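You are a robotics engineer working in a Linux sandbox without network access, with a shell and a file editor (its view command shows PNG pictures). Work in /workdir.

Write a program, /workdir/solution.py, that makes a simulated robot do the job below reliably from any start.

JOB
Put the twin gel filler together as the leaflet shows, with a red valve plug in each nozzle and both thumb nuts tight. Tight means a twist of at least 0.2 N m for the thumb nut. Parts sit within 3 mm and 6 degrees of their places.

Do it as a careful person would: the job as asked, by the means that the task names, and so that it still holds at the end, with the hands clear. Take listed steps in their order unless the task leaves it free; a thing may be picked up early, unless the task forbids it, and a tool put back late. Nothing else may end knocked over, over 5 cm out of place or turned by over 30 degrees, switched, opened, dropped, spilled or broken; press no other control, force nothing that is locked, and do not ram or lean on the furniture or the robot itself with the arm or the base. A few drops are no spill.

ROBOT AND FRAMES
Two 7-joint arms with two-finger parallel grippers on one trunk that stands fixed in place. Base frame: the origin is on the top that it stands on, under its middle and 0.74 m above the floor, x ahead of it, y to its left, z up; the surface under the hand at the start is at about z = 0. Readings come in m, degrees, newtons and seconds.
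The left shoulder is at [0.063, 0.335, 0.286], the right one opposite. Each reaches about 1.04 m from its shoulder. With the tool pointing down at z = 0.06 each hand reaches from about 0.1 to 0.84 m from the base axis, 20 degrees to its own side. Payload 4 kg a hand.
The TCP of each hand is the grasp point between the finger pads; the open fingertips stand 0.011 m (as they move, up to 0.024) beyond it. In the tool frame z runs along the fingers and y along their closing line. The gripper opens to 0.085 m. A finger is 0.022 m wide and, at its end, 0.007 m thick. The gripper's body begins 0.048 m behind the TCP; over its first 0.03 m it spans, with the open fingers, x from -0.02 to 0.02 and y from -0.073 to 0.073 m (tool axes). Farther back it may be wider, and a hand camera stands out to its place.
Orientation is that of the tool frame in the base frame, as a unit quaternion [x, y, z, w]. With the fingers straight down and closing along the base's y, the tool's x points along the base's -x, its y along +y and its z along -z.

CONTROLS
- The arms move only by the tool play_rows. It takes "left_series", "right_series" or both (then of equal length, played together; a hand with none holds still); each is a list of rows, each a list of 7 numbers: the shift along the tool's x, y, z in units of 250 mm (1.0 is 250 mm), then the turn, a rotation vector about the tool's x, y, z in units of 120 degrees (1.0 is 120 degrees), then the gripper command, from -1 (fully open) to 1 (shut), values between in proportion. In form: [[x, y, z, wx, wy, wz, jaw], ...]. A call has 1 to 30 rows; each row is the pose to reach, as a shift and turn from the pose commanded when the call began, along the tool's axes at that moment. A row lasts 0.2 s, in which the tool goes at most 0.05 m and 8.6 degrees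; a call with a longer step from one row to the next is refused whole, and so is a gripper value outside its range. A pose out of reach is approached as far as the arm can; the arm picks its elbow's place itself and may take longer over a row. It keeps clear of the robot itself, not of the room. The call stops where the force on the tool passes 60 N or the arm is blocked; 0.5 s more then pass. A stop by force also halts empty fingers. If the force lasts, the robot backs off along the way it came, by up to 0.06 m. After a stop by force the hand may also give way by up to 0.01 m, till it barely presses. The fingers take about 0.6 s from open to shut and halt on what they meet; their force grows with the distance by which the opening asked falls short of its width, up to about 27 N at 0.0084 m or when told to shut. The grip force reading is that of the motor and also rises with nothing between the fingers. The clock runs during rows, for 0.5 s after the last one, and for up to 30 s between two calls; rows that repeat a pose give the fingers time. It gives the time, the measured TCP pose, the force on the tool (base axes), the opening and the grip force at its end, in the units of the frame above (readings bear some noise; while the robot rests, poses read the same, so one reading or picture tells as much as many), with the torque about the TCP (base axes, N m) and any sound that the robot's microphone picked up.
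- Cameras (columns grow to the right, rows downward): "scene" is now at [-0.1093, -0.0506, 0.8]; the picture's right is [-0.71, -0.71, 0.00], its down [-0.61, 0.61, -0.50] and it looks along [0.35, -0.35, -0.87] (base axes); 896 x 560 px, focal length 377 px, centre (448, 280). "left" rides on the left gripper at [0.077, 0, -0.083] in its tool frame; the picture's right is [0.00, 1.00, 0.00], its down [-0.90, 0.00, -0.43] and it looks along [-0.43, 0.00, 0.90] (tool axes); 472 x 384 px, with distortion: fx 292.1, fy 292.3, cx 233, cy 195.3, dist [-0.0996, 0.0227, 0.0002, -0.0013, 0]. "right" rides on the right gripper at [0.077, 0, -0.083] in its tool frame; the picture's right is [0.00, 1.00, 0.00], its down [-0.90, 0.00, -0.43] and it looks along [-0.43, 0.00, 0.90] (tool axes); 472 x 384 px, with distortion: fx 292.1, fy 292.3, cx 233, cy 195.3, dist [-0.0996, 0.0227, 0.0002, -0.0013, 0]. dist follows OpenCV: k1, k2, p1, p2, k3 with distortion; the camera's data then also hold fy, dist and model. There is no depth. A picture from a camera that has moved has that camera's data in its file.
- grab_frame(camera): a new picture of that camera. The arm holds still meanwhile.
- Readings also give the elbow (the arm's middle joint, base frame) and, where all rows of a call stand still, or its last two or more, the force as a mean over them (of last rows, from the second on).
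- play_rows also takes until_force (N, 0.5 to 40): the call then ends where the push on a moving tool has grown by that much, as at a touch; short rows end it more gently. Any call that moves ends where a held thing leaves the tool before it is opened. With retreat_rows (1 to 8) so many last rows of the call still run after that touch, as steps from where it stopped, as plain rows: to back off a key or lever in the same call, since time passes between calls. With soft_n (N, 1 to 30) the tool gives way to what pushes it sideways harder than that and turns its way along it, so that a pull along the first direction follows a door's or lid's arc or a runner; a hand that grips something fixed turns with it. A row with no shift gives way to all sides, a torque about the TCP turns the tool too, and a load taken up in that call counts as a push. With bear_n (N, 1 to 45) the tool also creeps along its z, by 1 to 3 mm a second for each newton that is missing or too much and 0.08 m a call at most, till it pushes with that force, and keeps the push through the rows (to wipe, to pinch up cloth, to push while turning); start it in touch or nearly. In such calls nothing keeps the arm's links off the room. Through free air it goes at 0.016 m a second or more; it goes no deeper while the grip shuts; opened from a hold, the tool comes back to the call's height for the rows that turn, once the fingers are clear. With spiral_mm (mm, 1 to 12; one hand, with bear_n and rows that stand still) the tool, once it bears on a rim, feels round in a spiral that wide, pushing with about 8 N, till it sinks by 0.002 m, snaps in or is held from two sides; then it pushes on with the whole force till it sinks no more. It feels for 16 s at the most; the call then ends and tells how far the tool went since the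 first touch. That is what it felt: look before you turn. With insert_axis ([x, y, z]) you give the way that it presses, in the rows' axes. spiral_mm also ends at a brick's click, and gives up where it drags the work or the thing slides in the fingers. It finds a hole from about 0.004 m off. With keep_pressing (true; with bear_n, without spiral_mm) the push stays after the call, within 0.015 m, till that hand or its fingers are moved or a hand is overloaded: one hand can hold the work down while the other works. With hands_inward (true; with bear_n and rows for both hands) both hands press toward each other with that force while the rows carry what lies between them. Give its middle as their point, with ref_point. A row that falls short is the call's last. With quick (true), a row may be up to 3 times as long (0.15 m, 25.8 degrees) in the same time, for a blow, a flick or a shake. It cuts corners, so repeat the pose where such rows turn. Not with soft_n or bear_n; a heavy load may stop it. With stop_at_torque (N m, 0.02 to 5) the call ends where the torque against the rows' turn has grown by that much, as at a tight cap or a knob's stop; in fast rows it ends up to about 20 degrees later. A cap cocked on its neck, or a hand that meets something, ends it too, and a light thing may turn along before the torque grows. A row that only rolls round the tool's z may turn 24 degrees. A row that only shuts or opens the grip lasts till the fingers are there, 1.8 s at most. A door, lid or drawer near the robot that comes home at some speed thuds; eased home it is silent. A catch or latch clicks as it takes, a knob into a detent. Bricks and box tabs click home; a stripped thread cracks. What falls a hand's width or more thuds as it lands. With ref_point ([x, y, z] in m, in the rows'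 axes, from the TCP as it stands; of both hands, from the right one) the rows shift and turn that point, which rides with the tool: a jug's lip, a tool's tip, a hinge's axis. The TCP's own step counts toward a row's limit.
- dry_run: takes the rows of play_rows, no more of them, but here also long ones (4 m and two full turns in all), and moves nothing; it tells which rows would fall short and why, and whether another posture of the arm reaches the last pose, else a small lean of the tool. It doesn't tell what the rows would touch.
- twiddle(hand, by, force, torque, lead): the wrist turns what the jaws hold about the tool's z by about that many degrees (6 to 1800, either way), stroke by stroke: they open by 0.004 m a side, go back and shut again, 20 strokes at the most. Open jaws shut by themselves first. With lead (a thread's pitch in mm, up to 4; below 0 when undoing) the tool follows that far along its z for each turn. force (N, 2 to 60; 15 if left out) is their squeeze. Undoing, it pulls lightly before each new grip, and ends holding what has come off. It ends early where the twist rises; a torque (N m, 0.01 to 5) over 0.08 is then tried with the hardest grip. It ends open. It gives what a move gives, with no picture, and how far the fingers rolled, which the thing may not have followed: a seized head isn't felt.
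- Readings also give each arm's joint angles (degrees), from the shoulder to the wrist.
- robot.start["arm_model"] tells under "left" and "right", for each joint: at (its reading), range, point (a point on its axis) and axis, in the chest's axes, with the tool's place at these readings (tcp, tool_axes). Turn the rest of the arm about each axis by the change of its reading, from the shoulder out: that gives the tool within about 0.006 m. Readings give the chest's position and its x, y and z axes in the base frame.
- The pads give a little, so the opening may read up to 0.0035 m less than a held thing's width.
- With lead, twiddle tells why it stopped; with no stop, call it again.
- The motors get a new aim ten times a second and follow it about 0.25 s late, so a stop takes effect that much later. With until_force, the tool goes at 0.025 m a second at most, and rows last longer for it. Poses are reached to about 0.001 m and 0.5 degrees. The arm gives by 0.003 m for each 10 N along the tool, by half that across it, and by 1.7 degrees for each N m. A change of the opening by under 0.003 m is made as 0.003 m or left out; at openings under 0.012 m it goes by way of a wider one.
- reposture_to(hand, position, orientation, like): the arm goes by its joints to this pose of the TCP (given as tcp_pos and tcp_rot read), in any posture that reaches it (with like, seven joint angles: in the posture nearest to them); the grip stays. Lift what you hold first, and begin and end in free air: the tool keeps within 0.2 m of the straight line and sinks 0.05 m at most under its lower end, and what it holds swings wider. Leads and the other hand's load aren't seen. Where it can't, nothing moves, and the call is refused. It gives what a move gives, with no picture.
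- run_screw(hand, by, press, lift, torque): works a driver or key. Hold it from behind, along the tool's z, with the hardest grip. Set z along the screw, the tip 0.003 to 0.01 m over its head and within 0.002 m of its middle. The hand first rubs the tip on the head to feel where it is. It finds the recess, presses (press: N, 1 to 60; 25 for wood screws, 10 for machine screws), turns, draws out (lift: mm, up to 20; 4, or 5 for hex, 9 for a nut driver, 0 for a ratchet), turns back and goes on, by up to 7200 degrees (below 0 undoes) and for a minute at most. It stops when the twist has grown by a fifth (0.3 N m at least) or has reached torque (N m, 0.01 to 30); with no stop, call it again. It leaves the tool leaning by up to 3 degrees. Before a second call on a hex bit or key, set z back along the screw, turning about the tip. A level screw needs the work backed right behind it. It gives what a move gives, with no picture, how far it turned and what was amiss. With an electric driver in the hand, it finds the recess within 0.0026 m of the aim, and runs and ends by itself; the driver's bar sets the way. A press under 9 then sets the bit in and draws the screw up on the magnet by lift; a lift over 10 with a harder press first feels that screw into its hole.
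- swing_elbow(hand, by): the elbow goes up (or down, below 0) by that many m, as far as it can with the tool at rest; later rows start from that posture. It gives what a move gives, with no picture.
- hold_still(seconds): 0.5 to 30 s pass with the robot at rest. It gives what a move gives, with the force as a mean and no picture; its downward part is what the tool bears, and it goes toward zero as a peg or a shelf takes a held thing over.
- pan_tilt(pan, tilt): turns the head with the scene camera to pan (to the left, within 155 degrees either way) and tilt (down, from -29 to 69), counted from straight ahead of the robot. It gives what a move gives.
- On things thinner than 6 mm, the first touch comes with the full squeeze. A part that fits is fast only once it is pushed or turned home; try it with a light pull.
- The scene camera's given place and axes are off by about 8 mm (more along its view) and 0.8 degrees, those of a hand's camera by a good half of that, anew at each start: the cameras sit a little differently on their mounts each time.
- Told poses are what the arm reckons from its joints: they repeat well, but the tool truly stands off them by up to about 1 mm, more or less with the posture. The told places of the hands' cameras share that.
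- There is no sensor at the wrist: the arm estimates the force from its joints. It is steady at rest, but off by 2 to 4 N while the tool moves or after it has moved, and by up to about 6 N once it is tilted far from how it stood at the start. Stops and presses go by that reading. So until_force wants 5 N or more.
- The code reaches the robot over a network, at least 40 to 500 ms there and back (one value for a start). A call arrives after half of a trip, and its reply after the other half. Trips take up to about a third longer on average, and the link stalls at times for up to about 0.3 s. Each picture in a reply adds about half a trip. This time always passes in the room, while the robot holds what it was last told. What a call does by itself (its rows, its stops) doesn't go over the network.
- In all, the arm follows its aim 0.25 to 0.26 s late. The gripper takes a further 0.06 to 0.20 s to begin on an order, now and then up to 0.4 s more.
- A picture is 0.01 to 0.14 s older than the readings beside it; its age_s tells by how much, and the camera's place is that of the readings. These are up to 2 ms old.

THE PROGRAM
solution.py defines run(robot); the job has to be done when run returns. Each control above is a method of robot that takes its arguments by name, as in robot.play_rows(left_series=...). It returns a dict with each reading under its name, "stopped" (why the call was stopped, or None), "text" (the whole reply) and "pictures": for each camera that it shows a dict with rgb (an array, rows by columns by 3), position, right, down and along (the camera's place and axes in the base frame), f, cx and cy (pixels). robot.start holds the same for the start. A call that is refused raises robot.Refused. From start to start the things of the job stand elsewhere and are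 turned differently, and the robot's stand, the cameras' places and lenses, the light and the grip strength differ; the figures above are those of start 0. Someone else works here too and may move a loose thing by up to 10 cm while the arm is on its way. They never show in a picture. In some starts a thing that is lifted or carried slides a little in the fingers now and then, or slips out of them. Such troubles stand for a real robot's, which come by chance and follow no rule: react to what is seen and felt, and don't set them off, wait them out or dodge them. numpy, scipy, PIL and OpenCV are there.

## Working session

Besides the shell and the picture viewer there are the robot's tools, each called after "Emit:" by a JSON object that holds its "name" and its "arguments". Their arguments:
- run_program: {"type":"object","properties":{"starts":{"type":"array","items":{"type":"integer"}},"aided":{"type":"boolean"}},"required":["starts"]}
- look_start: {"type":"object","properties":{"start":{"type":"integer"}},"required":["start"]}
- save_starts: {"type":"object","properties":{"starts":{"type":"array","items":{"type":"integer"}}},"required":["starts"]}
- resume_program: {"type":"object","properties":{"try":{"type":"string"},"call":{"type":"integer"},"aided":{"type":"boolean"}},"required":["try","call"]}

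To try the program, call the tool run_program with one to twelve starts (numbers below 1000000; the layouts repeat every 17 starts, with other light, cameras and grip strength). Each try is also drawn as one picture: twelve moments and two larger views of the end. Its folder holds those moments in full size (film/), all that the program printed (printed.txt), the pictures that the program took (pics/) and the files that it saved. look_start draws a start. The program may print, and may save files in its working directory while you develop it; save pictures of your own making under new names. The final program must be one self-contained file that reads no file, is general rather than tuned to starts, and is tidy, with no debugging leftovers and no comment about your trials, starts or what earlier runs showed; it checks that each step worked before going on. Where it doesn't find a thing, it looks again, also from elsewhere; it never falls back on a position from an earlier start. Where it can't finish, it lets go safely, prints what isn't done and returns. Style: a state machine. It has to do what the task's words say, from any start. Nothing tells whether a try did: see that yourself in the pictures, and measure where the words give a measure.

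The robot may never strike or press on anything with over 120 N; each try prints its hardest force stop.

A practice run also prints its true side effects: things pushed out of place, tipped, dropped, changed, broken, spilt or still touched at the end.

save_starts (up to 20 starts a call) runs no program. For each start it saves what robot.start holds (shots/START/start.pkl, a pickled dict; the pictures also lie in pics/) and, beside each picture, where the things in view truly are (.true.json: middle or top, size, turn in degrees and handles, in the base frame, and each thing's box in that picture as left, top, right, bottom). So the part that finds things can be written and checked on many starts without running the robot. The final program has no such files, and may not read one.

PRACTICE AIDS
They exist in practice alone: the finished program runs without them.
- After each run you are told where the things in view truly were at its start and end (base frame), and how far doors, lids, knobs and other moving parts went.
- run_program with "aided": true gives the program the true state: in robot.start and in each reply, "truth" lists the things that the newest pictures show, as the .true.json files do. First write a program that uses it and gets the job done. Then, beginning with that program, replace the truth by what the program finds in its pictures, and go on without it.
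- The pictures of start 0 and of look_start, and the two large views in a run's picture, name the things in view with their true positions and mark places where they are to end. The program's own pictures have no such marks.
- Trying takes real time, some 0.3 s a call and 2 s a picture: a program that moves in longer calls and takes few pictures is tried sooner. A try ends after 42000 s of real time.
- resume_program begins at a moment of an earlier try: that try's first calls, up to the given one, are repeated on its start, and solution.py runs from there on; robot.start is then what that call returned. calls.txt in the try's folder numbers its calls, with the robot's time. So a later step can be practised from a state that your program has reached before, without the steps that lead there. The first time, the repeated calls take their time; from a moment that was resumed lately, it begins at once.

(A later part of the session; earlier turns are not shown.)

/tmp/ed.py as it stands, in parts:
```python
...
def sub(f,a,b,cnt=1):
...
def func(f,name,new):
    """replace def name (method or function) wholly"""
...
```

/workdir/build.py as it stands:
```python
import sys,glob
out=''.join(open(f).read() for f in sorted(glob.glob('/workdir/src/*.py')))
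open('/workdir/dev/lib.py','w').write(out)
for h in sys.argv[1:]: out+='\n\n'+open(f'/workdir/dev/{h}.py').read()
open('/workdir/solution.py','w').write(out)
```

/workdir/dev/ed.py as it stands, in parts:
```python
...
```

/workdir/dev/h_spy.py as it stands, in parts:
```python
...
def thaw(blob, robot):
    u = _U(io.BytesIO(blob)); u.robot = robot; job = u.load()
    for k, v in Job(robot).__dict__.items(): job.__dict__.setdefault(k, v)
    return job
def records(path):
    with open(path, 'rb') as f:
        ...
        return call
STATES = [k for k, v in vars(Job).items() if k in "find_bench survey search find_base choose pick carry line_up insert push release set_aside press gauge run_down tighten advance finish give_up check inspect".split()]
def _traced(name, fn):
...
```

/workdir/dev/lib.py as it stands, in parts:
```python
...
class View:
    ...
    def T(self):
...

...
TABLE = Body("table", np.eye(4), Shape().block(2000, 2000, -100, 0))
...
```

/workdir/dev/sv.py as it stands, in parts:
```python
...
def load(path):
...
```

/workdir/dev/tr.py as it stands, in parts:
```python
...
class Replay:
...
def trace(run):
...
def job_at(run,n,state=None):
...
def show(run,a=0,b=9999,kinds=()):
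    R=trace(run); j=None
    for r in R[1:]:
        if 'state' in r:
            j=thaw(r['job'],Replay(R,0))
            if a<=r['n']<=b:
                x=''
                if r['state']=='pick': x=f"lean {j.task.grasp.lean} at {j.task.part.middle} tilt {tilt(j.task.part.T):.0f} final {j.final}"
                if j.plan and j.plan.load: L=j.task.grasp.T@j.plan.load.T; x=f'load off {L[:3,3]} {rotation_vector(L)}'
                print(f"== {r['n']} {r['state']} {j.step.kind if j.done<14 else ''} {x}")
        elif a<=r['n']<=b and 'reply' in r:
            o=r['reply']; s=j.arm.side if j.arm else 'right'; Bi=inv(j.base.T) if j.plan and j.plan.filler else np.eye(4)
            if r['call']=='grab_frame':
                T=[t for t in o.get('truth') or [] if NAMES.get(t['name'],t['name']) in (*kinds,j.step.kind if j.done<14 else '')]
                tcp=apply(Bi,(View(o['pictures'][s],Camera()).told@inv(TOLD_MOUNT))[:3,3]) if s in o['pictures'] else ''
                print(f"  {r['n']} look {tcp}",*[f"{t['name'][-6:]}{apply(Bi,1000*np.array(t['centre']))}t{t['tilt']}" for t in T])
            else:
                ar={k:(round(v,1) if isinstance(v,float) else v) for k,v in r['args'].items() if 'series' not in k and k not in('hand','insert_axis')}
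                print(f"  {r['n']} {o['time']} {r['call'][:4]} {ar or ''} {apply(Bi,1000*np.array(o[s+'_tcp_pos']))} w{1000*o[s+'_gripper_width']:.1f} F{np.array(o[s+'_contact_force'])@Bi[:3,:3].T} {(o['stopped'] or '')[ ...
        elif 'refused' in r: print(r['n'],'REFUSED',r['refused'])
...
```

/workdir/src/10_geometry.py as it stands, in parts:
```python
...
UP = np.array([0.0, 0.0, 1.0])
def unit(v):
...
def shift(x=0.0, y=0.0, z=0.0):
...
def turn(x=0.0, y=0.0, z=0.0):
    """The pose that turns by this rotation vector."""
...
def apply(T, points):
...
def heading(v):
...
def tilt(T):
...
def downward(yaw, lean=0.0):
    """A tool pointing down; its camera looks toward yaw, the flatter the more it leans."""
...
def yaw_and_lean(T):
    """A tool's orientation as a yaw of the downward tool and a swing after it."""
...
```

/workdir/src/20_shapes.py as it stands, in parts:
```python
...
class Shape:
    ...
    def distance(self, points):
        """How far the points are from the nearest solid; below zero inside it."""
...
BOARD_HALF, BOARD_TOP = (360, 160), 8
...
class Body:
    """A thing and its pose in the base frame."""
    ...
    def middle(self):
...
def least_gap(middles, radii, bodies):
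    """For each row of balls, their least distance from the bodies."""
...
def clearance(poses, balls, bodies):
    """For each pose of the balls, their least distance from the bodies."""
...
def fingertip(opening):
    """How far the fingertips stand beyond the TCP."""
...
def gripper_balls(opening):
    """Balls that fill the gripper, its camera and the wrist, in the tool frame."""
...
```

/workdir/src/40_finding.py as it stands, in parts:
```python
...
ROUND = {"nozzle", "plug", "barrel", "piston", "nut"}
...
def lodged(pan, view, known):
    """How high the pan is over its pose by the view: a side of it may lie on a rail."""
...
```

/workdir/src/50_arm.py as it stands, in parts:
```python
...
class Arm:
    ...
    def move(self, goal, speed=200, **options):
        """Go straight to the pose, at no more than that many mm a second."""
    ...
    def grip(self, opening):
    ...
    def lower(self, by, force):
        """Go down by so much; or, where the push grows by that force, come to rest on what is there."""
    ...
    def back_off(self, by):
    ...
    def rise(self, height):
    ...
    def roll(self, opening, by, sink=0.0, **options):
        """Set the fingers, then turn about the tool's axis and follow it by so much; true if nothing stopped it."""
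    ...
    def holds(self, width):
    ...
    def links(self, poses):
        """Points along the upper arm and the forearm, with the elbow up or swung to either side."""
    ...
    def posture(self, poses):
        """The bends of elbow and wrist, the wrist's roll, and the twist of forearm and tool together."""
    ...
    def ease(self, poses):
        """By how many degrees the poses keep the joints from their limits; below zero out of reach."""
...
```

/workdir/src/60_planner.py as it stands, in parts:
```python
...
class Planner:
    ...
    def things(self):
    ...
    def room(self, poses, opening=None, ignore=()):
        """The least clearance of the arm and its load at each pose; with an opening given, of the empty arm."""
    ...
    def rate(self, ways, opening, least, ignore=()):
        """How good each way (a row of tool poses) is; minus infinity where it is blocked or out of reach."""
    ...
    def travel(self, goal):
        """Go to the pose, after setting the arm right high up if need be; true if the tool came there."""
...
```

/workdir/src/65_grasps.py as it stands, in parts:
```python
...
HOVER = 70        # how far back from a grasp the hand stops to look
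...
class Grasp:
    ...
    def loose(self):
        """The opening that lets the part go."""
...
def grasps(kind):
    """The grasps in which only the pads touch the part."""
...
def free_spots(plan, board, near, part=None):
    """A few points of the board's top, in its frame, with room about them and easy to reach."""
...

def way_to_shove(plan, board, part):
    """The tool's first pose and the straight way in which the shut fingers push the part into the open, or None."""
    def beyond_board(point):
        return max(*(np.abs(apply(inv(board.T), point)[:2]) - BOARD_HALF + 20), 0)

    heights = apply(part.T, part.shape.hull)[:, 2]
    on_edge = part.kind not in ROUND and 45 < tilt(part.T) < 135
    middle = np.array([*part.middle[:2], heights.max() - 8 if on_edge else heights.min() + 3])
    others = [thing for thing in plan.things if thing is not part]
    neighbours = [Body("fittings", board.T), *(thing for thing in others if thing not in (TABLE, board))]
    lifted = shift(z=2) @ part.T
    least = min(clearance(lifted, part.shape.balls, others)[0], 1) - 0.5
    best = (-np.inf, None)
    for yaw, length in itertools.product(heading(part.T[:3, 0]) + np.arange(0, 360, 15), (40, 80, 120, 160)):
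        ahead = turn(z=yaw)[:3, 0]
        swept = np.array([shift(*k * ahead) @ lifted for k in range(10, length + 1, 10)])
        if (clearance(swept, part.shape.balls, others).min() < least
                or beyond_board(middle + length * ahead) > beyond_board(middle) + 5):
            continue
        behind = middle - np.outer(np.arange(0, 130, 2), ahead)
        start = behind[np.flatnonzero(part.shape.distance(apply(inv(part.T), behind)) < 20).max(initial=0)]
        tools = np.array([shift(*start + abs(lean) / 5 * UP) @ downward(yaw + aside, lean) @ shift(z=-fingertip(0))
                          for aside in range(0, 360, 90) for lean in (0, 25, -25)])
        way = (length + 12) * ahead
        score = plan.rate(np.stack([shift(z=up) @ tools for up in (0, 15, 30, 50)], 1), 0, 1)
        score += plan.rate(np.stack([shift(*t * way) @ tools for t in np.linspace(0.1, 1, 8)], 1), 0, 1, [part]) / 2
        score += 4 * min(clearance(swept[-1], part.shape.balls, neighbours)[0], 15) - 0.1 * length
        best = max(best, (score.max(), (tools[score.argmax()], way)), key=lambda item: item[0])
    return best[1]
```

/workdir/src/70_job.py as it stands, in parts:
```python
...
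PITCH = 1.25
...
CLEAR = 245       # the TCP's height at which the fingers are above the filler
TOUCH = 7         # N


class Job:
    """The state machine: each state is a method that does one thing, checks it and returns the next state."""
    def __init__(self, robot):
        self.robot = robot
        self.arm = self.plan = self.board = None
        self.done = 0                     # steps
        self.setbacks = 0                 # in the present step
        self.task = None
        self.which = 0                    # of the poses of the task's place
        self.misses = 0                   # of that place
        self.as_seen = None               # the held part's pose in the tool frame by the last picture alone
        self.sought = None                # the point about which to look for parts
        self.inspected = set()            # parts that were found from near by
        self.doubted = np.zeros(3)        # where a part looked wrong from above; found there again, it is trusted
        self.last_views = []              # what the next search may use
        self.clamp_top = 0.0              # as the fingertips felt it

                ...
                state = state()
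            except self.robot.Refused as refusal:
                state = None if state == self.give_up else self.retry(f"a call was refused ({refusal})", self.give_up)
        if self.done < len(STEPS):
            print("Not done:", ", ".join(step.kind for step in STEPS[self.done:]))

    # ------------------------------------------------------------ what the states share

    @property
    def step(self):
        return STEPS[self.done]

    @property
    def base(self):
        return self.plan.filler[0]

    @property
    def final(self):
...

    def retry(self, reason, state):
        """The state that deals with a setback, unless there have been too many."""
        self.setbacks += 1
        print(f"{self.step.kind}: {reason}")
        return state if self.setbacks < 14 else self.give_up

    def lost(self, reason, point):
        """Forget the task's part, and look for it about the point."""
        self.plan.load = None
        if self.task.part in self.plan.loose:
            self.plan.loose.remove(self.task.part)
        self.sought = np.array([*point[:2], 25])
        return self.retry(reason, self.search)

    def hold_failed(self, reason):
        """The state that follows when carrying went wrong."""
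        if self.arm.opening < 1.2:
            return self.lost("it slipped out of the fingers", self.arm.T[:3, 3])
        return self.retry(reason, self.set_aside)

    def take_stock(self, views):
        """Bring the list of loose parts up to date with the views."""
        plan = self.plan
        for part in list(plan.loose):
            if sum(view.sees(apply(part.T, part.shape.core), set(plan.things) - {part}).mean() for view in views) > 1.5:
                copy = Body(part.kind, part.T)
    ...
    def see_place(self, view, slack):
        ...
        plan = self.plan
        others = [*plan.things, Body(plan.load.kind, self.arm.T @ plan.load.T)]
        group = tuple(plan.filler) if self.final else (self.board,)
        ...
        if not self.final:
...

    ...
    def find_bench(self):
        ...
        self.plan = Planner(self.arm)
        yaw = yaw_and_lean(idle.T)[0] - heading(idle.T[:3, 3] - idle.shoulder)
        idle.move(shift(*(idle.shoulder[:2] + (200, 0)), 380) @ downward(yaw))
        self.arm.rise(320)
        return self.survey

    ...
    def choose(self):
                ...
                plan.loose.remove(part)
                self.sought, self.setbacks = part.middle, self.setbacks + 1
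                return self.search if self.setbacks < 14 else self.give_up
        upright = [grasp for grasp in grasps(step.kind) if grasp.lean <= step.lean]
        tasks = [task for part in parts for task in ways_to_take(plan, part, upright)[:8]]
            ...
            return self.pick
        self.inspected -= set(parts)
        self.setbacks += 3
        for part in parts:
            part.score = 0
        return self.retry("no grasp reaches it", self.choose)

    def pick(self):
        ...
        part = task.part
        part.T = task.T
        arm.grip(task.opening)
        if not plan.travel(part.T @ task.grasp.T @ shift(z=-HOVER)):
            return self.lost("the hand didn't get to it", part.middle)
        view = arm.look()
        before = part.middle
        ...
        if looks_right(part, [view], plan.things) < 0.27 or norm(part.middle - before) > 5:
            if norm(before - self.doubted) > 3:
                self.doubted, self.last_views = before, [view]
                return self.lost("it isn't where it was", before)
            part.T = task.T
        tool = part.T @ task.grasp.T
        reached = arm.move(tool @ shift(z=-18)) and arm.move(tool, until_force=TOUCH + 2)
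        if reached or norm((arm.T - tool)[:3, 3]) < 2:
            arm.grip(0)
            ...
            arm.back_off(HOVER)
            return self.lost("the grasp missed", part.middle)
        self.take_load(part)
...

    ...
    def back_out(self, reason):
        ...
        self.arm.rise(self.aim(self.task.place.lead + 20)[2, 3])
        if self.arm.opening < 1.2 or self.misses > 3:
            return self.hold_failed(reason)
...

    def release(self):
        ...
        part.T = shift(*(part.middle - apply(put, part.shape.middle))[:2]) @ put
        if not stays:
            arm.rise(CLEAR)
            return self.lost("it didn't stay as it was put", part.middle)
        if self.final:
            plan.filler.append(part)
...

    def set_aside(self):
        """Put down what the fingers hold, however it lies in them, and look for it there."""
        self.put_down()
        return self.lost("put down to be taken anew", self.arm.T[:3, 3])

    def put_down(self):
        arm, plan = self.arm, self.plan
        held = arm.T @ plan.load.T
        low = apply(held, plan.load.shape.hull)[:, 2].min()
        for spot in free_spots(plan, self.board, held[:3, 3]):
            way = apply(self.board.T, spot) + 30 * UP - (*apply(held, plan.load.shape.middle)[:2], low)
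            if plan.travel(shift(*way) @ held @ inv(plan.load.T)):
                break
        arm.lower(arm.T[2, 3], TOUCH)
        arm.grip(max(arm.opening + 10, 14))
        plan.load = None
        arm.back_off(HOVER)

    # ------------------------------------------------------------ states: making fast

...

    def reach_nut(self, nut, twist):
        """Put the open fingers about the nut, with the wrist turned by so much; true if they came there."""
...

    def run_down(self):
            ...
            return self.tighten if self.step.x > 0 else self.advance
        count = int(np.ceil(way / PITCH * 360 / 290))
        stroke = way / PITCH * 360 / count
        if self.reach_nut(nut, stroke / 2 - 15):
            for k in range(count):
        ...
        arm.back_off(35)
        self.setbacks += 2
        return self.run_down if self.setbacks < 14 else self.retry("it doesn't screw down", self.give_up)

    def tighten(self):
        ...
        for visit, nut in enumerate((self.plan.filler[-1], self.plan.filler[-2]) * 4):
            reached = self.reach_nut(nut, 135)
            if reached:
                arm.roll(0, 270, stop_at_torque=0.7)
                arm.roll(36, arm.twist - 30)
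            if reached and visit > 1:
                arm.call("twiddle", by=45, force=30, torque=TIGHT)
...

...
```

```bash
cd /workdir/dev && python3 - <<'EOF'
from ed import *
F='70_job.py'
sub(F,'''TOUCH = 7         # N
''','''TOUCH = 7         # N
STROKE = 150      # the wrist's turn on a nut; more would swing the elbow low
PATIENCE = 20     # setbacks in one step
''')
sub(F,'''        return state if self.setbacks < 14 else self.give_up

''','''        return state if self.setbacks < PATIENCE else self.give_up

''')
func(F,'lost','''
    def lost(self, reason, part):
        """Forget the part, and look for it about where it was."""
        if part in self.plan.loose:
            self.plan.loose.remove(part)
        self.sought = np.array([*part.middle[:2], 25])
        return self.retry(reason, self.search)
''')
func(F,'hold_failed','''
    def hold_failed(self, reason):
        """The state that follows when carrying went wrong."""
        self.arm.grip(0)
        if self.arm.opening > 1.2:
            return self.retry(reason, self.set_aside)
        part, self.plan.load = self.held, None
        return self.lost("it slipped out of the fingers", part)
''')
sub(F,'''    @property
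    def final(self):''','''    @property
    def held(self):
        return Body(self.plan.load.kind, self.arm.T @ self.plan.load.T)

    @property
    def final(self):''')
sub(F,'''        others = [*plan.things, Body(plan.load.kind, self.arm.T @ plan.load.T)]''','''        others = [*plan.things, self.held]''')
sub(F,'''        yaw = yaw_and_lean(idle.T)[0] - heading(idle.T[:3, 3] - idle.shoulder)
        idle.move(shift(*(idle.shoulder[:2] + (200, 0)), 380) @ downward(yaw))
''','''        outward = shift(*idle.shoulder[:2]) @ turn(z=np.copysign(60, idle.shoulder[1]))
        idle.rise(380)
        idle.move(outward @ shift(300, 0, 400) @ downward(yaw_and_lean(idle.T)[0] - heading(idle.T[:3, 3] - idle.shoulder)))
''')
sub(F,'''                self.sought, self.setbacks = part.middle, self.setbacks + 1
                return self.search if self.setbacks < 14 else self.give_up
''','''                self.sought, self.setbacks = part.middle, self.setbacks + 1
                return self.search if self.setbacks < PATIENCE else self.give_up
''')
sub(F,'''        self.inspected -= set(parts)
        self.setbacks += 3
        for part in parts:
            part.score = 0
        return self.retry("no grasp reaches it", self.choose)
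''','''        self.setbacks += 1
        if parts[0] not in self.inspected:
            return self.lost("no grasp reaches it as it was seen", parts[0])
        self.hemmed_in = parts[0]
        return self.retry("no grasp reaches it", self.shove)

    def shove(self):
        """Push a part that no grasp reaches into the open."""
        arm, part = self.arm, self.hemmed_in
        found = way_to_shove(self.plan, self.board, part)
        if not found:
            self.setbacks += 2
            return self.lost("it can't be pushed free", part)
        tool, way = found
        arm.grip(0)
        if self.plan.travel(shift(z=50) @ tool):
            if arm.move(tool, until_force=TOUCH + 2):
                arm.move(shift(*way) @ tool, until_force=TOUCH + 2)
                part.T = shift(*(arm.T - tool)[:3, 3] - 12 * unit(way)) @ part.T
                arm.move(shift(*-6 * unit(way)) @ arm.T)
            arm.rise(tool[2, 3] + 50)
        return self.lost("pushed aside", part)
''')
sub(F,'''        self.inspected = set() ''','''        self.hemmed_in = None             # a part that no grasp reaches
        self.inspected = set() ''')
sub(F,'''self.lost("the hand didn't get to it", part.middle)''','''self.lost("the hand didn't get to it", part)''')
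sub(F,'''            if norm(before - self.doubted) > 3:
                self.doubted, self.last_views = before, [view]
                return self.lost("it isn't where it was", before)
            part.T = task.T
''','''            part.T = task.T
            if norm(before - self.doubted) > 3:
                self.doubted, self.last_views = before, [view]
                return self.lost("it isn't where it was", part)
''')
sub(F,'''        reached = arm.move(tool @ shift(z=-18)) and arm.move(tool, until_force=TOUCH + 2)
''','''        reached = arm.move(tool @ shift(z=-18)) and any(arm.move(tool, until_force=force) for force in (TOUCH + 2, TOUCH))
''')
sub(F,'''self.lost("the grasp missed", part.middle)''','''self.lost("the grasp missed", part)''')
sub(F,'''        if not stays:
            arm.rise(CLEAR)
            return self.lost("it didn't stay as it was put", part.middle)
''','''        if tilt(put) > 30:
            return self.lost("laid on its side for a better grasp", part)
        if not stays or self.final and part.kind == "pan" and lodged(part, view, plan.things) > 2:
            arm.rise(CLEAR)
            return self.lost("it didn't stay as it was put", part)
''')
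func(F,'set_aside','''
    def set_aside(self):
        """Put down what the fingers hold, however it lies in them, and look for it there."""
        return self.lost("put down to be taken anew", self.put_down())
''')
func(F,'put_down','''
    def put_down(self):
        """Lower the held part onto a free spot and let go; the part as it was then."""
        arm, plan, part = self.arm, self.plan, self.held
        foot = (*part.middle[:2], apply(part.T, part.shape.hull)[:, 2].min())
        for spot in free_spots(plan, self.board, part.middle):
            if plan.travel(shift(*apply(self.board.T, spot) + 30 * UP - foot) @ part.T @ inv(plan.load.T)):
                break
        arm.lower(arm.T[2, 3], TOUCH)
        arm.grip(max(arm.opening + 10, 14))
        part, plan.load = self.held, None
        arm.back_off(HOVER)
        return part
''')
func(F,'reach_nut','''
    def reach_nut(self, nut):
        """Put the open fingers about the nut, with the wrist ready for a stroke; true if they came there."""
        grasp = next(grasp for grasp in grasps("nut") if not grasp.lean)
        tools = np.array([nut.T @ turn(z=yaw) @ grasp.T for yaw in range(0, 360, 5)])
        tool = tools[np.abs(self.arm.posture(tools)[3] - STROKE / 2).argmin()]
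        self.arm.grip(grasp.loose)
        return (self.plan.travel(shift(z=35) @ tool) and self.arm.move(shift(z=18) @ tool)
                and self.arm.move(tool, until_force=TOUCH + 2))
''')
sub(F,'''        count = int(np.ceil(way / PITCH * 360 / 290))
''','''        count = int(np.ceil(way / PITCH * 360 / STROKE))
''')
sub(F,'''self.reach_nut(nut, stroke / 2 - 15):''','''self.reach_nut(nut):''')
sub(F,'''        self.setbacks += 2
        return self.run_down if self.setbacks < 14 else''','''        self.setbacks += 2
        return self.run_down if self.setbacks < PATIENCE else''')
sub(F,'''            reached = self.reach_nut(nut, 135)
            if reached:
                arm.roll(0, 270, stop_at_torque=0.7)
                arm.roll(36, arm.twist - 30)
''','''            reached = self.reach_nut(nut)
            for ready in (STROKE / 2, 30) if reached else ():
                arm.roll(0, STROKE, stop_at_torque=0.7)
                arm.roll(36, arm.twist - ready)
''')
sub(F,'''        if self.arm.opening < 1.2 or self.misses > 3:''','''        if not self.arm.holds(self.task.grasp.width) or self.misses > 3:''')
EOF
sed -i 's/search find_base choose/search find_base shove choose/' h_spy.py; cd .. && python3 build.py h_spy && cd dev && cat > p10.py <<'EOF'
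from tr import *
j,s=job_at('024_start13',592); part=[p for p in j.plan.loose if p.kind=='bar'][0]
j.arm.sense=1; j.plan.shunned=[]
t=time.time(); r=way_to_shove(j.plan,j.board,part); print(time.time()-t)
Bi=inv(j.base.T); print(apply(Bi,part.middle),(Bi@r[0])[:3,3],yaw_and_lean(Bi@r[0]),Bi[:3,:3]@r[1])
EOF
python3 p10.py; cat stock.py
```

```text
from cal import *
def fresh(p):
    d,V,board,P=loaded(p); r=R_(); r.start=d.get('start') or fake(14).start; j=Job(r); j.arm=Arm(r,d['side']); j.arm.camera=V[0].camera; j.plan=Planner(j.arm); j.board=board
    j.plan.fixed+=[board,find_leaflet(V,board)]; j.plan.filler=[P[0]]; j.plan.loose=P[1:]
    for b in P[1:]: b.resting,b.score,b.margin=True,1,1
    j.arm.T=V[-1].fingers.T
    return j,V
def cached(p):
    j,V=fresh(p); j.plan.loose=[Body(k,T,resting=r,score=s,margin=m) for k,T,r,s,m in pickle.load(open(p.replace('survey','stock'),'rb'))]; return j,V
if __name__=='__main__':
  for p in surveys()[int(sys.argv[1])::2]:
    j,V=fresh(p); t0=time.time(); j.take_stock(V); T=truth_bodies(V)
    pickle.dump([(b.kind,b.T,b.resting,b.score,b.margin) for b in j.plan.loose],open(p.replace('survey','stock'),'wb'))
    err=[(b.kind,min(norm(t.c-b.middle) for t in T if t.kind==b.kind)) for b in j.plan.loose]
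    s=''
    for dx,dy,a in ((90,-30,20),(-70,60,-10),(30,-90,0)):
        f=[Body('base',j.base.T@shift(dx,dy)@turn(z=a))]; ok=find_filler(V[1:5],f,j.plan.fixed); s+=f' {ok} {norm(f[0].middle-j.base.middle):.1f}'
    print(p[-13:-11],len(err),[(k,round(e)) for k,e in err if e>4],s,round(time.time()-t0,1))Traceback (most recent call last):
  File "/workdir/dev/p10.py", line 2, in <module>
    j,s=job_at('024_start13',592); part=[p for p in j.plan.loose if p.kind=='bar'][0]
                                        ~~~~~~~~~~~~~~~~~~~~~~~~~~~~~~~~~~~~~~~~~~^^^
IndexError: list index out of range
```

```bash
cd /workdir/dev && sed -i "s/job_at('024_start13',592)/job_at('024_start13',592,'choose')/" p10.py && python3 p10.py; (python3 plantest.py 0 > /tmp/p0.txt 2>&1 &  python3 plantest.py 1 > /tmp/p1.txt 2>&1; wait); cat /tmp/p0.txt /tmp/p1.txt | cut -c1-420
```

```text
0.605154275894165
14 nozzle(tilt 0) lean 0 w 42 sc 118  7s | plug(tilt 0) lean 5 w 16 sc 113  0s | barrel(tilt 0) lean 5 w 40 sc 119  4s | barrel(tilt 0) lean 10 w 40 sc 118  1s | piston(tilt 0) lean 0 w 8 sc 109  7s | nut(tilt 26) lean 35 w 25.5 sc 98 RELAY tilt 0 8s
3 nozzle(tilt 0) lean 20 w 42 sc 104  1s | plug(tilt 0) lean 5 w 16 sc 106  0s | barrel(tilt 0) lean 5 w 40 sc 120  2s | piston(tilt 0) lean 0 w 8 sc 109  5s
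7 nozzle(tilt 0) lean 5 w 42 sc 115  2s | nozzle(tilt 0) lean 25 w 42 sc 102  1s | plug(tilt 0) lean 5 w 16 sc 105  0s | barrel(tilt 0) lean 0 w 40 sc 122  11s | barrel(tilt 0) lean 0 w 40 sc 122  6s | piston(tilt 100) lean 95 w 8 sc 89 RELAY tilt 90 3s | piston(tilt 90) lean 40 w 8 sc 99 RELAY tilt 0 12s
10 nozzle(tilt 0) lean 20 w 42 sc 103  1s | plug(tilt 0) lean 15 w 16 sc 115 RELAY tilt 0 3s | plug(tilt 0) lean 5 w 16 sc 110  0s | barrel(tilt 0) lean 20 w 40 sc 113  1s | piston(tilt 0) lean 0 w 8 sc 109  5s | piston(tilt 0) lean 25 w 8 sc 92  0s | nut(tilt 18) lean 50 w 25.5 sc 89 RELAY tilt 0 3s | nut(tilt 0) lean 10 w 25.5 sc 109 RELAY tilt 0 7s
0 nozzle(tilt 0) lean 0 w 42 sc 118  6s | plug(tilt 0) lean 5 w 16 sc 113  0s | barrel(tilt 0) lean 0 w 40 sc 122  11s | barrel(tilt 0) lean 0 w 40 sc 122  6s | piston(tilt 0) lean 15 w 8 sc 99  1s
12 nozzle(tilt 0) lean 0 w 42 sc 118  7s | plug(tilt 0) lean 5 w 16 sc 101  0s | barrel(tilt 0) lean 0 w 40 sc 122  8s | piston(tilt 100) lean 55 w 8 sc 86 RELAY tilt 0 1s | nut(tilt 0) lean 25 w 25.5 sc 101 RELAY tilt 0 4s
1 nozzle(tilt 0) lean 5 w 42 sc 115  3s | nozzle(tilt 0) lean 10 w 42 sc 111  1s | barrel(tilt 0) lean 0 w 40 sc 122  8s
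6 nozzle(tilt 0) lean 0 w 42 sc 118  7s | barrel(tilt 0) lean 5 w 40 sc 120  4s | barrel(tilt 0) lean 5 w 40 sc 120  1s | piston(tilt 0) lean 25 w 8 sc 95  0s | bar(tilt 1) lean 10 w 22 sc 116  0s
16 nozzle(tilt 0) lean 15 w 42 sc 108  1s | barrel(tilt 0) lean 0 w 40 sc 122  6s | piston(tilt 0) lean 10 w 8 sc 102  1s
2 nozzle(tilt 0) lean 30 w 42 sc 99  1s | barrel(tilt 0) lean 20 w 40 sc 113  1s | piston(tilt 0) lean 0 w 8 sc 109  8s
5 nozzle(tilt 0) lean 0 w 42 sc 118  6s | nozzle(tilt 0) lean 5 w 42 sc 115  1s | barrel(tilt 0) lean 0 w 40 sc 122  7s | barrel(tilt 0) lean 15 w 40 sc 115  1s | piston(tilt 72) lean 60 w 8 sc 96 RELAY tilt 0 3s | nut(tilt 22) lean 45 w 25.5 sc 94 RELAY tilt 0 3s
9 nozzle(tilt 0) lean 10 w 42 sc 111  2s | nozzle(tilt 0) lean 15 w 42 sc 108  1s | barrel(tilt 0) lean 0 w 40 sc 122  12s | barrel(tilt 0) lean 0 w 40 sc 122  6s | piston(tilt 66) lean 55 w 8 sc 99 RELAY tilt 0 4s
13 nozzle(tilt 0) lean 0 w 42 sc 118  7s | plug(tilt 0) lean 20 w 16 sc 107 RELAY tilt 0 1s | barrel(tilt 0) lean 5 w 40 sc 120  4s | barrel(tilt 0) lean 15 w 40 sc 114  1s | piston(tilt 100) lean 90 w 8 sc 91 RELAY tilt 90 3s | piston(tilt 90) lean 45 w 8 sc 100 RELAY tilt 0 8s
8 nozzle(tilt 0) lean 0 w 42 sc 118  7s | plug(tilt 180) lean 150 w 7.5 sc 58 RELAY tilt 90 2s | plug(tilt 90) lean 50 w 16 sc 86 RELAY tilt 0 2s | barrel(tilt 3) lean 10 w 40 sc 117  2s | piston(tilt 100) lean 60 w 8 sc 92 RELAY tilt 0 1s
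15 nozzle(tilt 0) lean 0 w 42 sc 118  6s | plug(tilt 0) lean 5 w 16 sc 105  0s | barrel(tilt 0) lean 10 w 40 sc 118  2s | barrel(tilt 90) lean 30 w 40 sc 96  0s | piston(tilt 1) lean 10 w 8 sc 102  1s
4 nozzle(tilt 0) lean 15 w 42 sc 108  2s | nozzle(tilt 0) lean 25 w 42 sc 102  1s | plug(tilt 0) lean 5 w 16 sc 113  0s | barrel(tilt 3) lean 0 w 40 sc 122  7s | barrel(tilt 0) lean 5 w 40 sc 118  2s | piston(tilt 0) lean 5 w 8 sc 106  1s
11 nozzle(tilt 0) lean 5 w 42 sc 113  2s | nozzle(tilt 0) lean 25 w 42 sc 102  1s | barrel(tilt 0) lean 0 w 40 sc 122  6s | barrel(tilt 0) lean 10 w 40 sc 118  2s | piston(tilt 0) lean 25 w 8 sc 95  1s | nut(tilt 0) lean 10 w 25.5 sc 107 RELAY tilt 0 7sTraceback (most recent call last):
  File "/workdir/dev/p10.py", line 5, in <module>
    Bi=inv(j.base.T); print(apply(Bi,part.middle),(Bi@r[0])[:3,3],yaw_and_lean(Bi@r[0]),Bi[:3,:3]@r[1])
                                                      ~^^^
TypeError: 'NoneType' object is not subscriptable
```

```bash
cd /workdir/dev && python3 - <<'EOF'
from ed import *
F='65_grasps.py'
sub(F,'''        swept = np.array([shift(*k * ahead) @ lifted for k in range(10, length + 1, 10)])
        if (clearance(swept, part.shape.balls, others).min() < least
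''','''        gone = np.arange(10, length + 1, 10)
        swept = np.array([shift(*k * ahead) @ lifted for k in gone])
        if ((clearance(swept, part.shape.balls, others) + 0.05 * gone).min() < least
''')
sub(F,'''        tools = np.array([shift(*start + abs(lean) / 5 * UP) @ downward(yaw + aside, lean) @ shift(z=-fingertip(0))
                          for aside in range(0, 360, 90) for lean in (0, 25, -25)])
''','''        tools = np.array([shift(*start) @ turn(z=yaw) @ shift(0, aside, abs(lean) / 5) @ downward(facing, lean)
                          for aside in (0, 7, -7) for facing in range(0, 360, 90) for lean in (0, 25, -25)])
        tools = tools @ shift(z=-fingertip(0))
''')
EOF
cd .. && python3 build.py h_spy && cd dev && python3 p10.py
```

```text
1.8757884502410889Traceback (most recent call last):
  File "/workdir/dev/p10.py", line 5, in <module>
    Bi=inv(j.base.T); print(apply(Bi,part.middle),(Bi@r[0])[:3,3],yaw_and_lean(Bi@r[0]),Bi[:3,:3]@r[1])
                                                      ~^^^
TypeError: 'NoneType' object is not subscriptable
```

```bash
cd /workdir/dev && cat > p11.py <<'EOF'
from tr import *
j,s=job_at('024_start13',592,'choose'); part=[p for p in j.plan.loose if p.kind=='bar'][0]
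j.arm.sense=1; j.plan.shunned=[]; plan=j.plan; board=j.board
Bi=inv(j.base.T); print((Bi@part.T), part.resting, [ (t.kind,t.margin) for t in plan.things])
others = [thing for thing in plan.things if thing is not part]
lifted = shift(z=2) @ part.T
print([(t.kind,clearance(lifted, part.shape.balls, [t])[0].round(1)) for t in others if clearance(lifted, part.shape.balls, [t])[0]<30])
heights = apply(part.T, part.shape.hull)[:, 2]; middle = np.array([*part.middle[:2], heights.min() + 3])
for yaw in heading(part.T[:3, 0]) + np.array([0,180]):
    ahead = turn(z=yaw)[:3, 0]; gone = np.arange(10, 161, 10)
    print(Bi[:3,:3]@ahead, clearance(np.array([shift(*k * ahead) @ lifted for k in gone]), part.shape.balls, others))
    behind = middle - np.outer(np.arange(0, 130, 2), ahead)
    start = behind[np.flatnonzero(part.shape.distance(apply(inv(part.T), behind)) < 20).max(initial=0)]
    tools = np.array([shift(*start) @ turn(z=yaw) @ shift(0, aside, abs(lean) / 5) @ downward(facing, lean) for aside in (0, 7, -7) for facing in range(0, 360, 90) for lean in (0, 25, -25)])@ shift(z=-fingertip(0))
    print(apply(Bi,start), plan.room(tools,0).reshape(3,12), j.arm.ease(tools)[:12],sep='\n')
    print(np.array([plan.room(shift(*k*ahead)@tools,0,[part]) for k in range(20,180,20)]).min(0).reshape(3,12))
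EOF
python3 p11.py
```

```text
[[  1.   -0.1   0.  -18. ]
 [  0.1   1.    0.  -68.7]
 [ -0.   -0.    1.    0. ]
 [  0.    0.    0.    1. ]] True [('table', 0.0), ('column', 0.0), ('board', 0.0), ('leaflet', 3), ('base', 0.0), ('pan', 0.0), ('nozzle plate', 0.0), ('nozzle', 0.0), ('nozzle', 0.0), ('plug', 0.0), ('plug', 0.0), ('barrel', 0.0), ('barrel', 0.0), ('piston', 0.0), ('piston', 0.0), ('clamp plate', 0.0), ('nut', 0.0), ('nut', 0.0), ('bar', 2.5)]
[('table', np.float64(10.0)), ('board', np.float64(2.0)), ('base', np.float64(0.3)), ('pan', np.float64(26.2))]
[ 1.   0.1 -0. ] [-0.3 -0.8 -1.3 -1.8 -2.3 -2.8 -3.3 -3.1 -3.  -2.8 -3.3 -3.1 -2.9 -3.2 -3.2 -3. ]
[-91.9 -72.5   3. ]
[[-26.2 -10.9 -28.  -26.2 -13.3 -35.6 -26.2 -28.  -10.9 -26.2 -35.6 -13.3]
 [-26.5 -11.4 -28.  -26.5 -14.  -35.2 -26.5 -28.  -11.4 -26.5 -35.2 -14. ]
 [-26.  -10.4 -28.  -26.  -12.5 -34.2 -26.  -28.  -10.4 -26.  -34.2 -12.5]]
[33.2 19.  18.3 30.3 22.1 17.1  7.8 22.7  5.1 10.7 23.9  6.9]
[[-28.  -25.6 -28.  -28.  -24.2 -43.1 -28.  -28.  -25.6 -28.  -43.1 -24.2]
 [-28.  -25.9 -28.  -28.  -24.6 -43.1 -28.  -28.  -25.9 -28.  -43.1 -24.6]
 [-28.  -25.3 -28.  -28.  -23.7 -41.4 -28.  -28.  -25.3 -28.  -41.4 -23.7]]
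[-1.  -0.1  0. ] [ 0.8  1.3  1.8  2.   2.   2.   2.   2.   2.   2.   0.7 -8.  -5.6 -6.8 -8.  -8. ]
[ 55.9 -64.9   3. ]
[[-27.5 -27.  -25.  -27.5 -34.2 -23.7 -27.5 -25.  -27.  -27.5 -23.7 -34.2]
 [-27.7 -27.1 -24.7 -27.7 -34.2 -23.2 -27.7 -24.7 -27.1 -27.7 -23.2 -34.2]
 [-27.4 -26.8 -25.3 -27.4 -34.2 -24.2 -27.4 -25.3 -26.8 -27.4 -24.2 -34.2]]
[10.8 30.2  5.4  7.7 -5.   3.7 30.2 35.6 10.8 33.3 34.7 15. ]
[[-28.  -28.  -23.9 -28.  -43.1 -22.8 -28.  -23.9 -28.  -28.  -22.8 -43.1]
 [-28.  -28.  -23.5 -28.  -39.9 -22.2 -28.  -23.5 -28.  -28.  -22.2 -39.9]
 [-28.  -28.  -24.2 -28.  -42.6 -23.3 -28.  -24.2 -28.  -28.  -23.3 -42.6]]
```

```bash
cd /workdir/dev && python3 - <<'EOF'
from ed import *
F='65_grasps.py'
func(F,'way_to_shove','''
def way_to_shove(plan, board, part):
    """The tool's first pose and the straight way in which the shut fingers push the part into the open, or None."""
    def beyond_board(points):
        return np.maximum((np.abs(apply(inv(board.T), points)[..., :2]) - BOARD_HALF + 20).max(-1), 0)

    heights = apply(part.T, part.shape.hull)[:, 2]
    on_edge = part.kind not in ROUND and 45 < tilt(part.T) < 135
    middle = np.array([*part.middle[:2], heights.max() - 8 if on_edge else heights.min() + 3])
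    others = [thing for thing in plan.things if thing is not part]
    lifted, lengths = shift(z=2) @ part.T, np.arange(10, 161, 10)
    least = min(clearance(lifted, part.shape.balls, others)[0], 1) - 0.5 - 0.06 * lengths
    found = []
    for yaw in heading(part.T[:3, 0]) + np.arange(0, 360, 15):
        ahead = turn(z=yaw)[:3, 0]
        moves = np.array([shift(*length * ahead) for length in lengths])
        free = clearance(moves @ lifted, part.shape.balls, others) > least
        free &= beyond_board(middle + moves[:, :3, 3]) < beyond_board(middle) + 5
        gain = np.minimum(elbow_room(plan, board, moves @ shift(*middle), part), 10) - 0.05 * lengths
        gain[~np.logical_and.accumulate(free) | (lengths < 30)] = -np.inf
        if np.isfinite(gain.max()):
            behind = middle - np.outer(np.arange(0, 130, 2), ahead)
            start = behind[np.flatnonzero(part.shape.distance(apply(inv(part.T), behind)) < 20).max(initial=0)]
            tools = np.array([shift(*start) @ turn(z=yaw) @ shift(0, aside, abs(lean) / 6) @ downward(facing, lean)
                              for aside in (0, 7, -7) for facing in range(0, 360, 45) for lean in (0, 25, -25, 45, -45)])
            tools, way = tools @ shift(z=-fingertip(0)), (lengths[gain.argmax()] + 10) * ahead
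            score = plan.rate(np.stack([shift(z=up) @ tools for up in (0, 15, 30, 50)], 1), 0, 1)
            score += plan.rate(np.stack([shift(*t * way) @ tools for t in np.linspace(0.1, 1, 8)], 1), 0, 1, [part])
            found.append((gain.max() + score.max() / 10, tools[score.argmax()], way))
    best = max(found, key=lambda item: item[0], default=(-np.inf,))
    return best[1:] if np.isfinite(best[0]) else None
''')
func(F,'free_spots','''
def elbow_room(plan, board, poses, part):
    """How much room a hand has about the poses, apart from the part."""
    others = [Body("fittings", board.T), *(thing for thing in plan.things if thing not in (TABLE, board, part))]
    return clearance(poses, np.array([(0, 0, 15, 45), (0, 0, 70, 45), (0, 0, 140, 55)]), others)


def free_spots(plan, board, near, part=None):
    """A few points of the board's top, in its frame, with room about them and easy to reach."""
    spots = np.array([(x, y, BOARD_TOP) for x in range(-300, 321, 20) for y in range(-100, 121, 20)], float)
    poses = board.T @ np.array([shift(*spot) for spot in spots])
    reach = norm(poses[:, :2, 3] - plan.arm.shoulder[:2], axis=1)
    score = np.minimum(elbow_room(plan, board, poses, part), 25)
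    score -= 0.2 * np.maximum(np.abs(reach - 470) - 90, 0) + 0.02 * norm(poses[:, :3, 3] - near, axis=1)
    chosen = []
    for spot in spots[np.argsort(-score)]:
        if len(chosen) < 4 and all(norm(spot - other) > 50 for other in chosen):
            chosen.append(spot)
    return chosen
''')
sub(F,'elbow_room','space_about',3)
sub('70_job.py','- 12 * unit(way))','- 10 * unit(way))')
EOF
cd .. && python3 build.py h_spy && cd dev && python3 p10.py
```

```text
1.6470036506652832Traceback (most recent call last):
  File "/workdir/dev/p10.py", line 5, in <module>
    Bi=inv(j.base.T); print(apply(Bi,part.middle),(Bi@r[0])[:3,3],yaw_and_lean(Bi@r[0]),Bi[:3,:3]@r[1])
                                                      ~^^^
TypeError: 'NoneType' object is not subscriptable
```

```bash
cd /workdir/dev && sed -i 's/for facing in range(0, 360, 90) for lean in (0, 25, -25)/for facing in range(0, 360, 90) for lean in (35, 45, -45)/' p11.py && python3 p11.py | tail -20; cat >> p11.py <<'EOF'
k=plan.room(tools,0).argmax(); print([(t.kind,clearance(tools[k],gripper_balls(0),[t])[0].round(1)) for t in plan.things], least_gap(j.arm.links(tools[k:k+1]),65,plan.things[3:]))
EOF
python3 p11.py | tail -1
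```

```text
 [  0.    0.    0.    1. ]] True [('table', 0.0), ('column', 0.0), ('board', 0.0), ('leaflet', 3), ('base', 0.0), ('pan', 0.0), ('nozzle plate', 0.0), ('nozzle', 0.0), ('nozzle', 0.0), ('plug', 0.0), ('plug', 0.0), ('barrel', 0.0), ('barrel', 0.0), ('piston', 0.0), ('piston', 0.0), ('clamp plate', 0.0), ('nut', 0.0), ('nut', 0.0), ('bar', 2.5)]
[('table', np.float64(10.0)), ('board', np.float64(2.0)), ('base', np.float64(0.3)), ('pan', np.float64(26.2))]
[ 1.   0.1 -0. ] [-0.3 -0.8 -1.3 -1.8 -2.3 -2.8 -3.3 -3.1 -3.  -2.8 -3.3 -3.1 -2.9 -3.2 -3.2 -3. ]
[-91.9 -72.5   3. ]
[[ -3.5   1.7 -26.6  -6.3  -1.  -25.5 -27.9 -26.6   1.7 -37.5 -25.5  -1. ]
 [ -3.9   1.3 -26.7  -7.   -1.5 -25.5 -27.9 -26.7   1.3 -35.4 -25.5  -1.5]
 [ -3.    2.1 -26.5  -5.5  -0.8 -25.4 -27.8 -26.5   2.1 -37.8 -25.4  -0.8]]
[  8.5 -10.6  13.6  14.5   0.1  11.   -5.   -3.6 -10.6  30.5  -1.    0.1]
[[-20.1 -12.6 -27.3 -17.1  -9.4 -27.4 -28.  -27.3 -12.6 -39.5 -27.4  -9.4]
 [-20.5 -13.  -27.3 -17.8 -10.  -27.5 -28.  -27.3 -13.  -34.9 -27.5 -10. ]
 [-19.6 -12.1 -27.2 -16.3  -8.7 -27.4 -28.  -27.2 -12.1 -39.5 -27.4  -8.7]]
[-1.  -0.1  0. ] [ 0.8  1.3  1.8  2.   2.   2.   2.   2.   2.   2.   0.7 -8.  -5.6 -6.8 -8.  -8. ]
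[ 55.9 -64.9   3. ]
[[-27.9 -27.3 -11.5 -35.3 -27.4  -8.8 -19.  -11.5 -27.3 -16.4  -8.8 -27.4]
 [-27.9 -27.2 -11.5 -39.5 -27.5  -8.2 -18.6 -11.5 -27.2 -15.6  -8.2 -27.5]
 [-27.9 -27.3 -11.9 -28.3 -27.4  -9.5 -19.5 -11.9 -27.3 -17.2  -9.5 -27.4]]
[ 0.2  2.3  4.4 -3.  -0.5  3.3 31.9 25.9  7.7 28.9 18.8 10.5]
[[-28.  -27.2 -11.5 -39.5 -27.4  -7.9 -17.1 -11.5 -27.2 -15.2  -7.9 -27.4]
 [-28.  -27.2 -11.5 -39.5 -27.4  -7.2 -16.6 -11.5 -27.2 -14.5  -7.2 -27.4]
 [-28.  -27.3 -11.5 -35.5 -27.4  -8.5 -17.6 -11.5 -27.3 -16.   -8.5 -27.4]]
[('table', np.float64(12.2)), ('column', np.float64(60.0)), ('board', np.float64(4.2)), ('leaflet', np.float64(60.0)), ('base', np.float64(11.7)), ('pan', np.float64(34.5)), ('nozzle plate', np.float64(60.0)), ('nozzle', np.float64(60.0)), ('nozzle', np.float64(60.0)), ('plug', np.float64(60.0)), ('plug', np.float64(60.0)), ('barrel', np.float64(60.0)), ('barrel', np.float64(60.0)), ('piston', np.float64(60.0)), ('piston', np.float64(60.0)), ('clamp plate', np.float64(60.0)), ('nut', np.float64(60.0)), ('nut', np.float64(60.0)), ('bar', np.float64(7.2))] [60.]
```

```bash
cd /workdir/dev && python3 - <<'EOF'
s=open('h_spy.py').read()
s=s.replace("    return job\n","""    if job.plan:
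        job.plan.__dict__.setdefault('shunned', []); job.arm.__dict__.setdefault('sense', 1 if job.arm.side == 'right' else -1)
        for t in job.plan.fixed: t.kind = t.kind.replace('column', 'trunk')
    return job
""",1)
open('h_spy.py','w').write(s)
EOF
cd .. && python3 build.py h_spy && cd dev && python3 p10.py
```

```text
1.75113844871521
[-18.  -68.7   7. ] [ 63.8 -78.7  28.9] (np.float64(-222.0516131761137), array([16.7, 18.6, -0. ])) [-119.8   -6.2    0. ]
```

Emit:
{"name": "resume_program", "arguments": {"try": "024_start13", "call": 592, "aided": true}}

```text
start 13: the program ran to its end; ended at 1060 s after 58 calls; force stops 0; side effects: none; picture: runs/028_start13/film.png
truly, at the start (base frame, m): drip pan middle [0.651, -0.65, 0.016], turned 110.0 degrees; nozzle plate middle [0.679, -0.516, 0.022], turned 135.0 degrees; nozzle middle [0.18, -0.091, 0.021], turned -114.0 degrees; valve plug middle [0.495, -0.481, 0.018], turned 18.0 degrees; barrel middle [0.325, -0.303, 0.036], turned 95.0 degrees; piston middle [0.332, -0.457, 0.011], turned 171.0 degrees; nozzle middle [0.442, -0.059, 0.029], turned -80.0 degrees; valve plug middle [0.211, -0.238, 0.01], turned 36.0 degrees; barrel middle [0.182, -0.19, 0.036], turned -160.0 degrees; piston middle [0.342, 0.054, 0.047], turned 33.0 degrees; clamp plate middle [0.738, -0.457, 0.022], turned 135.0 degrees; push bar middle [0.629, -0.282, 0.015], turned -48.0 degrees; thumb nut middle [0.274, -0.003, 0.006], turned 56.0 degrees; thumb nut middle [0.223, -0.142, 0.014], turned -81.0 degrees; leaflet middle [0.284, -0.622, 0.133], turned 131.0 degrees; filler base middle [0.499, -0.35, 0.092], turned 135.0 degrees
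truly, at the end (base frame, m): drip pan middle [0.499, -0.349, 0.028], turned 135.0 degrees; nozzle plate middle [0.499, -0.349, 0.084], turned 135.0 degrees; nozzle middle [0.476, -0.326, 0.082], turned -105.0 degrees; piston middle [0.477, -0.326, 0.15], turned 149.0 degrees; nozzle middle [0.522, -0.372, 0.082], turned -87.0 degrees; piston middle [0.522, -0.372, 0.15], turned 29.0 degrees; clamp plate middle [0.499, -0.35, 0.156], turned 135.0 degrees; push bar middle [0.5, -0.349, 0.193], turned -45.0 degrees; thumb nut middle [0.555, -0.406, 0.166], turned 65.0 degrees; thumb nut middle [0.442, -0.293, 0.166], turned -132.0 degrees; filler base middle [0.499, -0.349, 0.092], turned 135.0 degrees; filler board middle [0.53, -0.318, 0.018], turned 135.0 degrees; leaflet middle [0.284, -0.622, 0.133], turned 131.0 degrees
bar: no grasp reaches it
bar: pushed aside
bar: it slipped out of the fingers
bar: in place
The filler is put together.
```

```bash
cd /workdir/dev && python3 - <<'EOF'
s=open('tr.py').read()
s=s.replace("R=trace(run); j=None\n    for r in R[1:]:","R=trace(run); j=thaw([r for r in R if 'state' in r][0]['job'],Replay(R,0))\n    for r in R[1:]:")
open('tr.py','w').write(s)
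EOF
python3 tr.py 028_start13 592 635 | cut -c1-160; echo '[["024_start2",24]]' > resume.json
```

```text
  592 look [-16.7 -46.1 289.6] sh bar[-19.7 -69.1   7. ]t180
== 592 choose bar 
== 592 shove bar 
  593 968.3 play  [-18.1 -46.2 289.6] w0.0 F[-0.5 -0.4 -0.2]  
  594 973.1 play  [ 42.6 -71.8 154.9] w0.0 F[-1.1  2.1  0.5]  
  595 975.5 play  [ 62.9 -80.1  79.2] w0.0 F[1.1 1.8 0.9]  
  596 978.1 play {'until_force': 9} [ 62.5 -78.7  29. ] w0.0 F[-0.5 -0.1  0.6]  
  597 983.5 play {'until_force': 9} [-57.1 -84.6  28.9] w0.0 F[2.8 1.3 0.4]  
  598 984.4 play  [-51.4 -84.3  29.1] w0.0 F[0.1 0.8 1.4]  
  599 985.4 play  [-50.9 -84.7  79.8] w0.0 F[-0.3 -0.1  0.8]  
== 599 search bar 
  600 986.6 play  [-51.2 -84.3  79.7] w39.9 F[ 0.6 -0.4  0.9]  
  601 987.6 play  [-50.5 -84.8 151.2] w39.9 F[ 1.5  0.6 -1.7]  
  602 990.0 play  [-126.6 -101.1  150.6] w39.9 F[1.3 0.7 0.4]  
  603 look [-126.  -101.   150.6] sh bar[-129.4  -63.     7. ]t180
  604 993.0 play  [-154.2  -78.7  150.7] w39.9 F[ 1.4 -0.3  0.7]  
  605 look [-152.9  -78.4  150.8] sh bar[-129.4  -63.     7. ]t180
  606 996.4 play  [-127.5  -83.3  152.1] w39.9 F[-0.4  1.7 -0.2]  
  607 look [-126.6  -83.2  152.1] sh bar[-129.4  -63.     7. ]t180
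== 607 choose bar 
== 607 pick bar lean 0 at [ 632.3 -395.1   15. ] tilt 0 final True
  608 998.7 play  [-127.4  -83.2  151.9] w36.7 F[-0.4  1.8 -0.3]  
  609 1006.1 play  [-128.3  -62.5   96.4] w36.7 F[0.5 0.5 1.4]  
  610 look [-127.3  -62.4   96.6] sh bar[-129.4  -63.     7. ]t180
  611 1007.3 play  [-128.2  -61.7   45.2] w36.7 F[ 1.7 -1.   0.3]  
  612 1008.6 play {'until_force': 9} [-128.2  -61.9   26.9] w36.7 F[ 0.3 -0.4  2. ]  
  613 1009.9 play  [-128.1  -61.7   27. ] w22.0 F[ 0.6 -0.5  2.4]  
  614 look [-127.3  -61.8   27.2] sh bar[-128.7  -62.2    7. ]t179
  615 1011.7 play  [-128.2  -62.2   66.9] w22.0 F[ 0.4  0.8 -1.6]  
== 615 carry bar load off [-0.6 -0.1 -0.3] [ 0.   0.1 -0.1]
  616 1017.2 play  [-120.5  -60.6  162.8] w0.0 F[ 0.1 -1.   1. ] stopped in row 5 (right hand): the held thing 
  617 1018.1 play  [-120.6  -60.7  162.8] w0.0 F[ 0.4 -1.1  1.2]  
== 617 search bar 
  618 1019.3 play  [-120.6  -60.7  162.8] w39.9 F[ 0.1 -1.1  1.3]  
  619 1020.1 play  [-146.7  -53.7  150.4] w39.9 F[ 0.6 -0.8 -0. ]  
  620 look [-145.5  -53.2  150. ] sh bar[-130.1  -62.2    7. ]t180
  621 1022.3 play  [-141.1  -77.5  149.6] w39.9 F[0.1 1.8 1. ]  
  622 look [-139.9  -77.5  149.7] sh bar[-130.1  -62.2    7. ]t180
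  623 1025.5 play  [-106.7  -81.7  150.7] w39.9 F[ 0.1  0.4 -0.9]  
  624 look [-105.4  -82.1  150.5] sh bar[-130.1  -62.2    7. ]t180
== 624 choose bar 
== 624 pick bar lean 0 at [ 632.8 -396.1   14.4] tilt 1 final True
  625 1027.5 play  [-106.3  -82.3  150.7] w36.7 F[1.5 1.1 0.8]  
  626 1031.5 play  [-129.7  -63.9   96.8] w36.7 F[ 2.1  1.6 -1. ]  
  627 look [-128.8  -63.7   96.8] sh bar[-130.1  -62.2    7. ]t180
  628 1032.8 play  [-130.3  -62.3   44.2] w36.7 F[ 1.3 -0.3  1.2]  
  629 1034.1 play {'until_force': 9} [-129.5  -62.    25.5] w36.7 F[-0.1 -0.1  2.5]  
  630 1035.1 play  [-129.4  -62.    26.5] w22.0 F[-0.8  0.9  0. ]  
  631 look [-128.3  -61.9   26.8] sh bar[-129.4  -61.5    7. ]t180
  632 1036.9 play  [-129.9  -61.8   65.9] w22.0 F[-0.4 -0.6 -0.5]  
== 632 carry bar load off [ 0.6  0.2 -0.6] [ 0.   0.5 -0.5]
  633 1043.5 play  [ -1.8 -32.1 242.2] w22.0 F[-0.6 -0.   0.5]  
  634 look [ -0.4 -31.9 242.3] sh bar[ -1.4 -32.3 223. ]t180
== 634 line_up bar load off [ 0.6  0.2 -0.6] [ 0.   0.5 -0.5]
  635 1045.6 play  [ -2.7  -0.8 224.5] w22.0 F[ 1.2 -1.2  1.1]  
```

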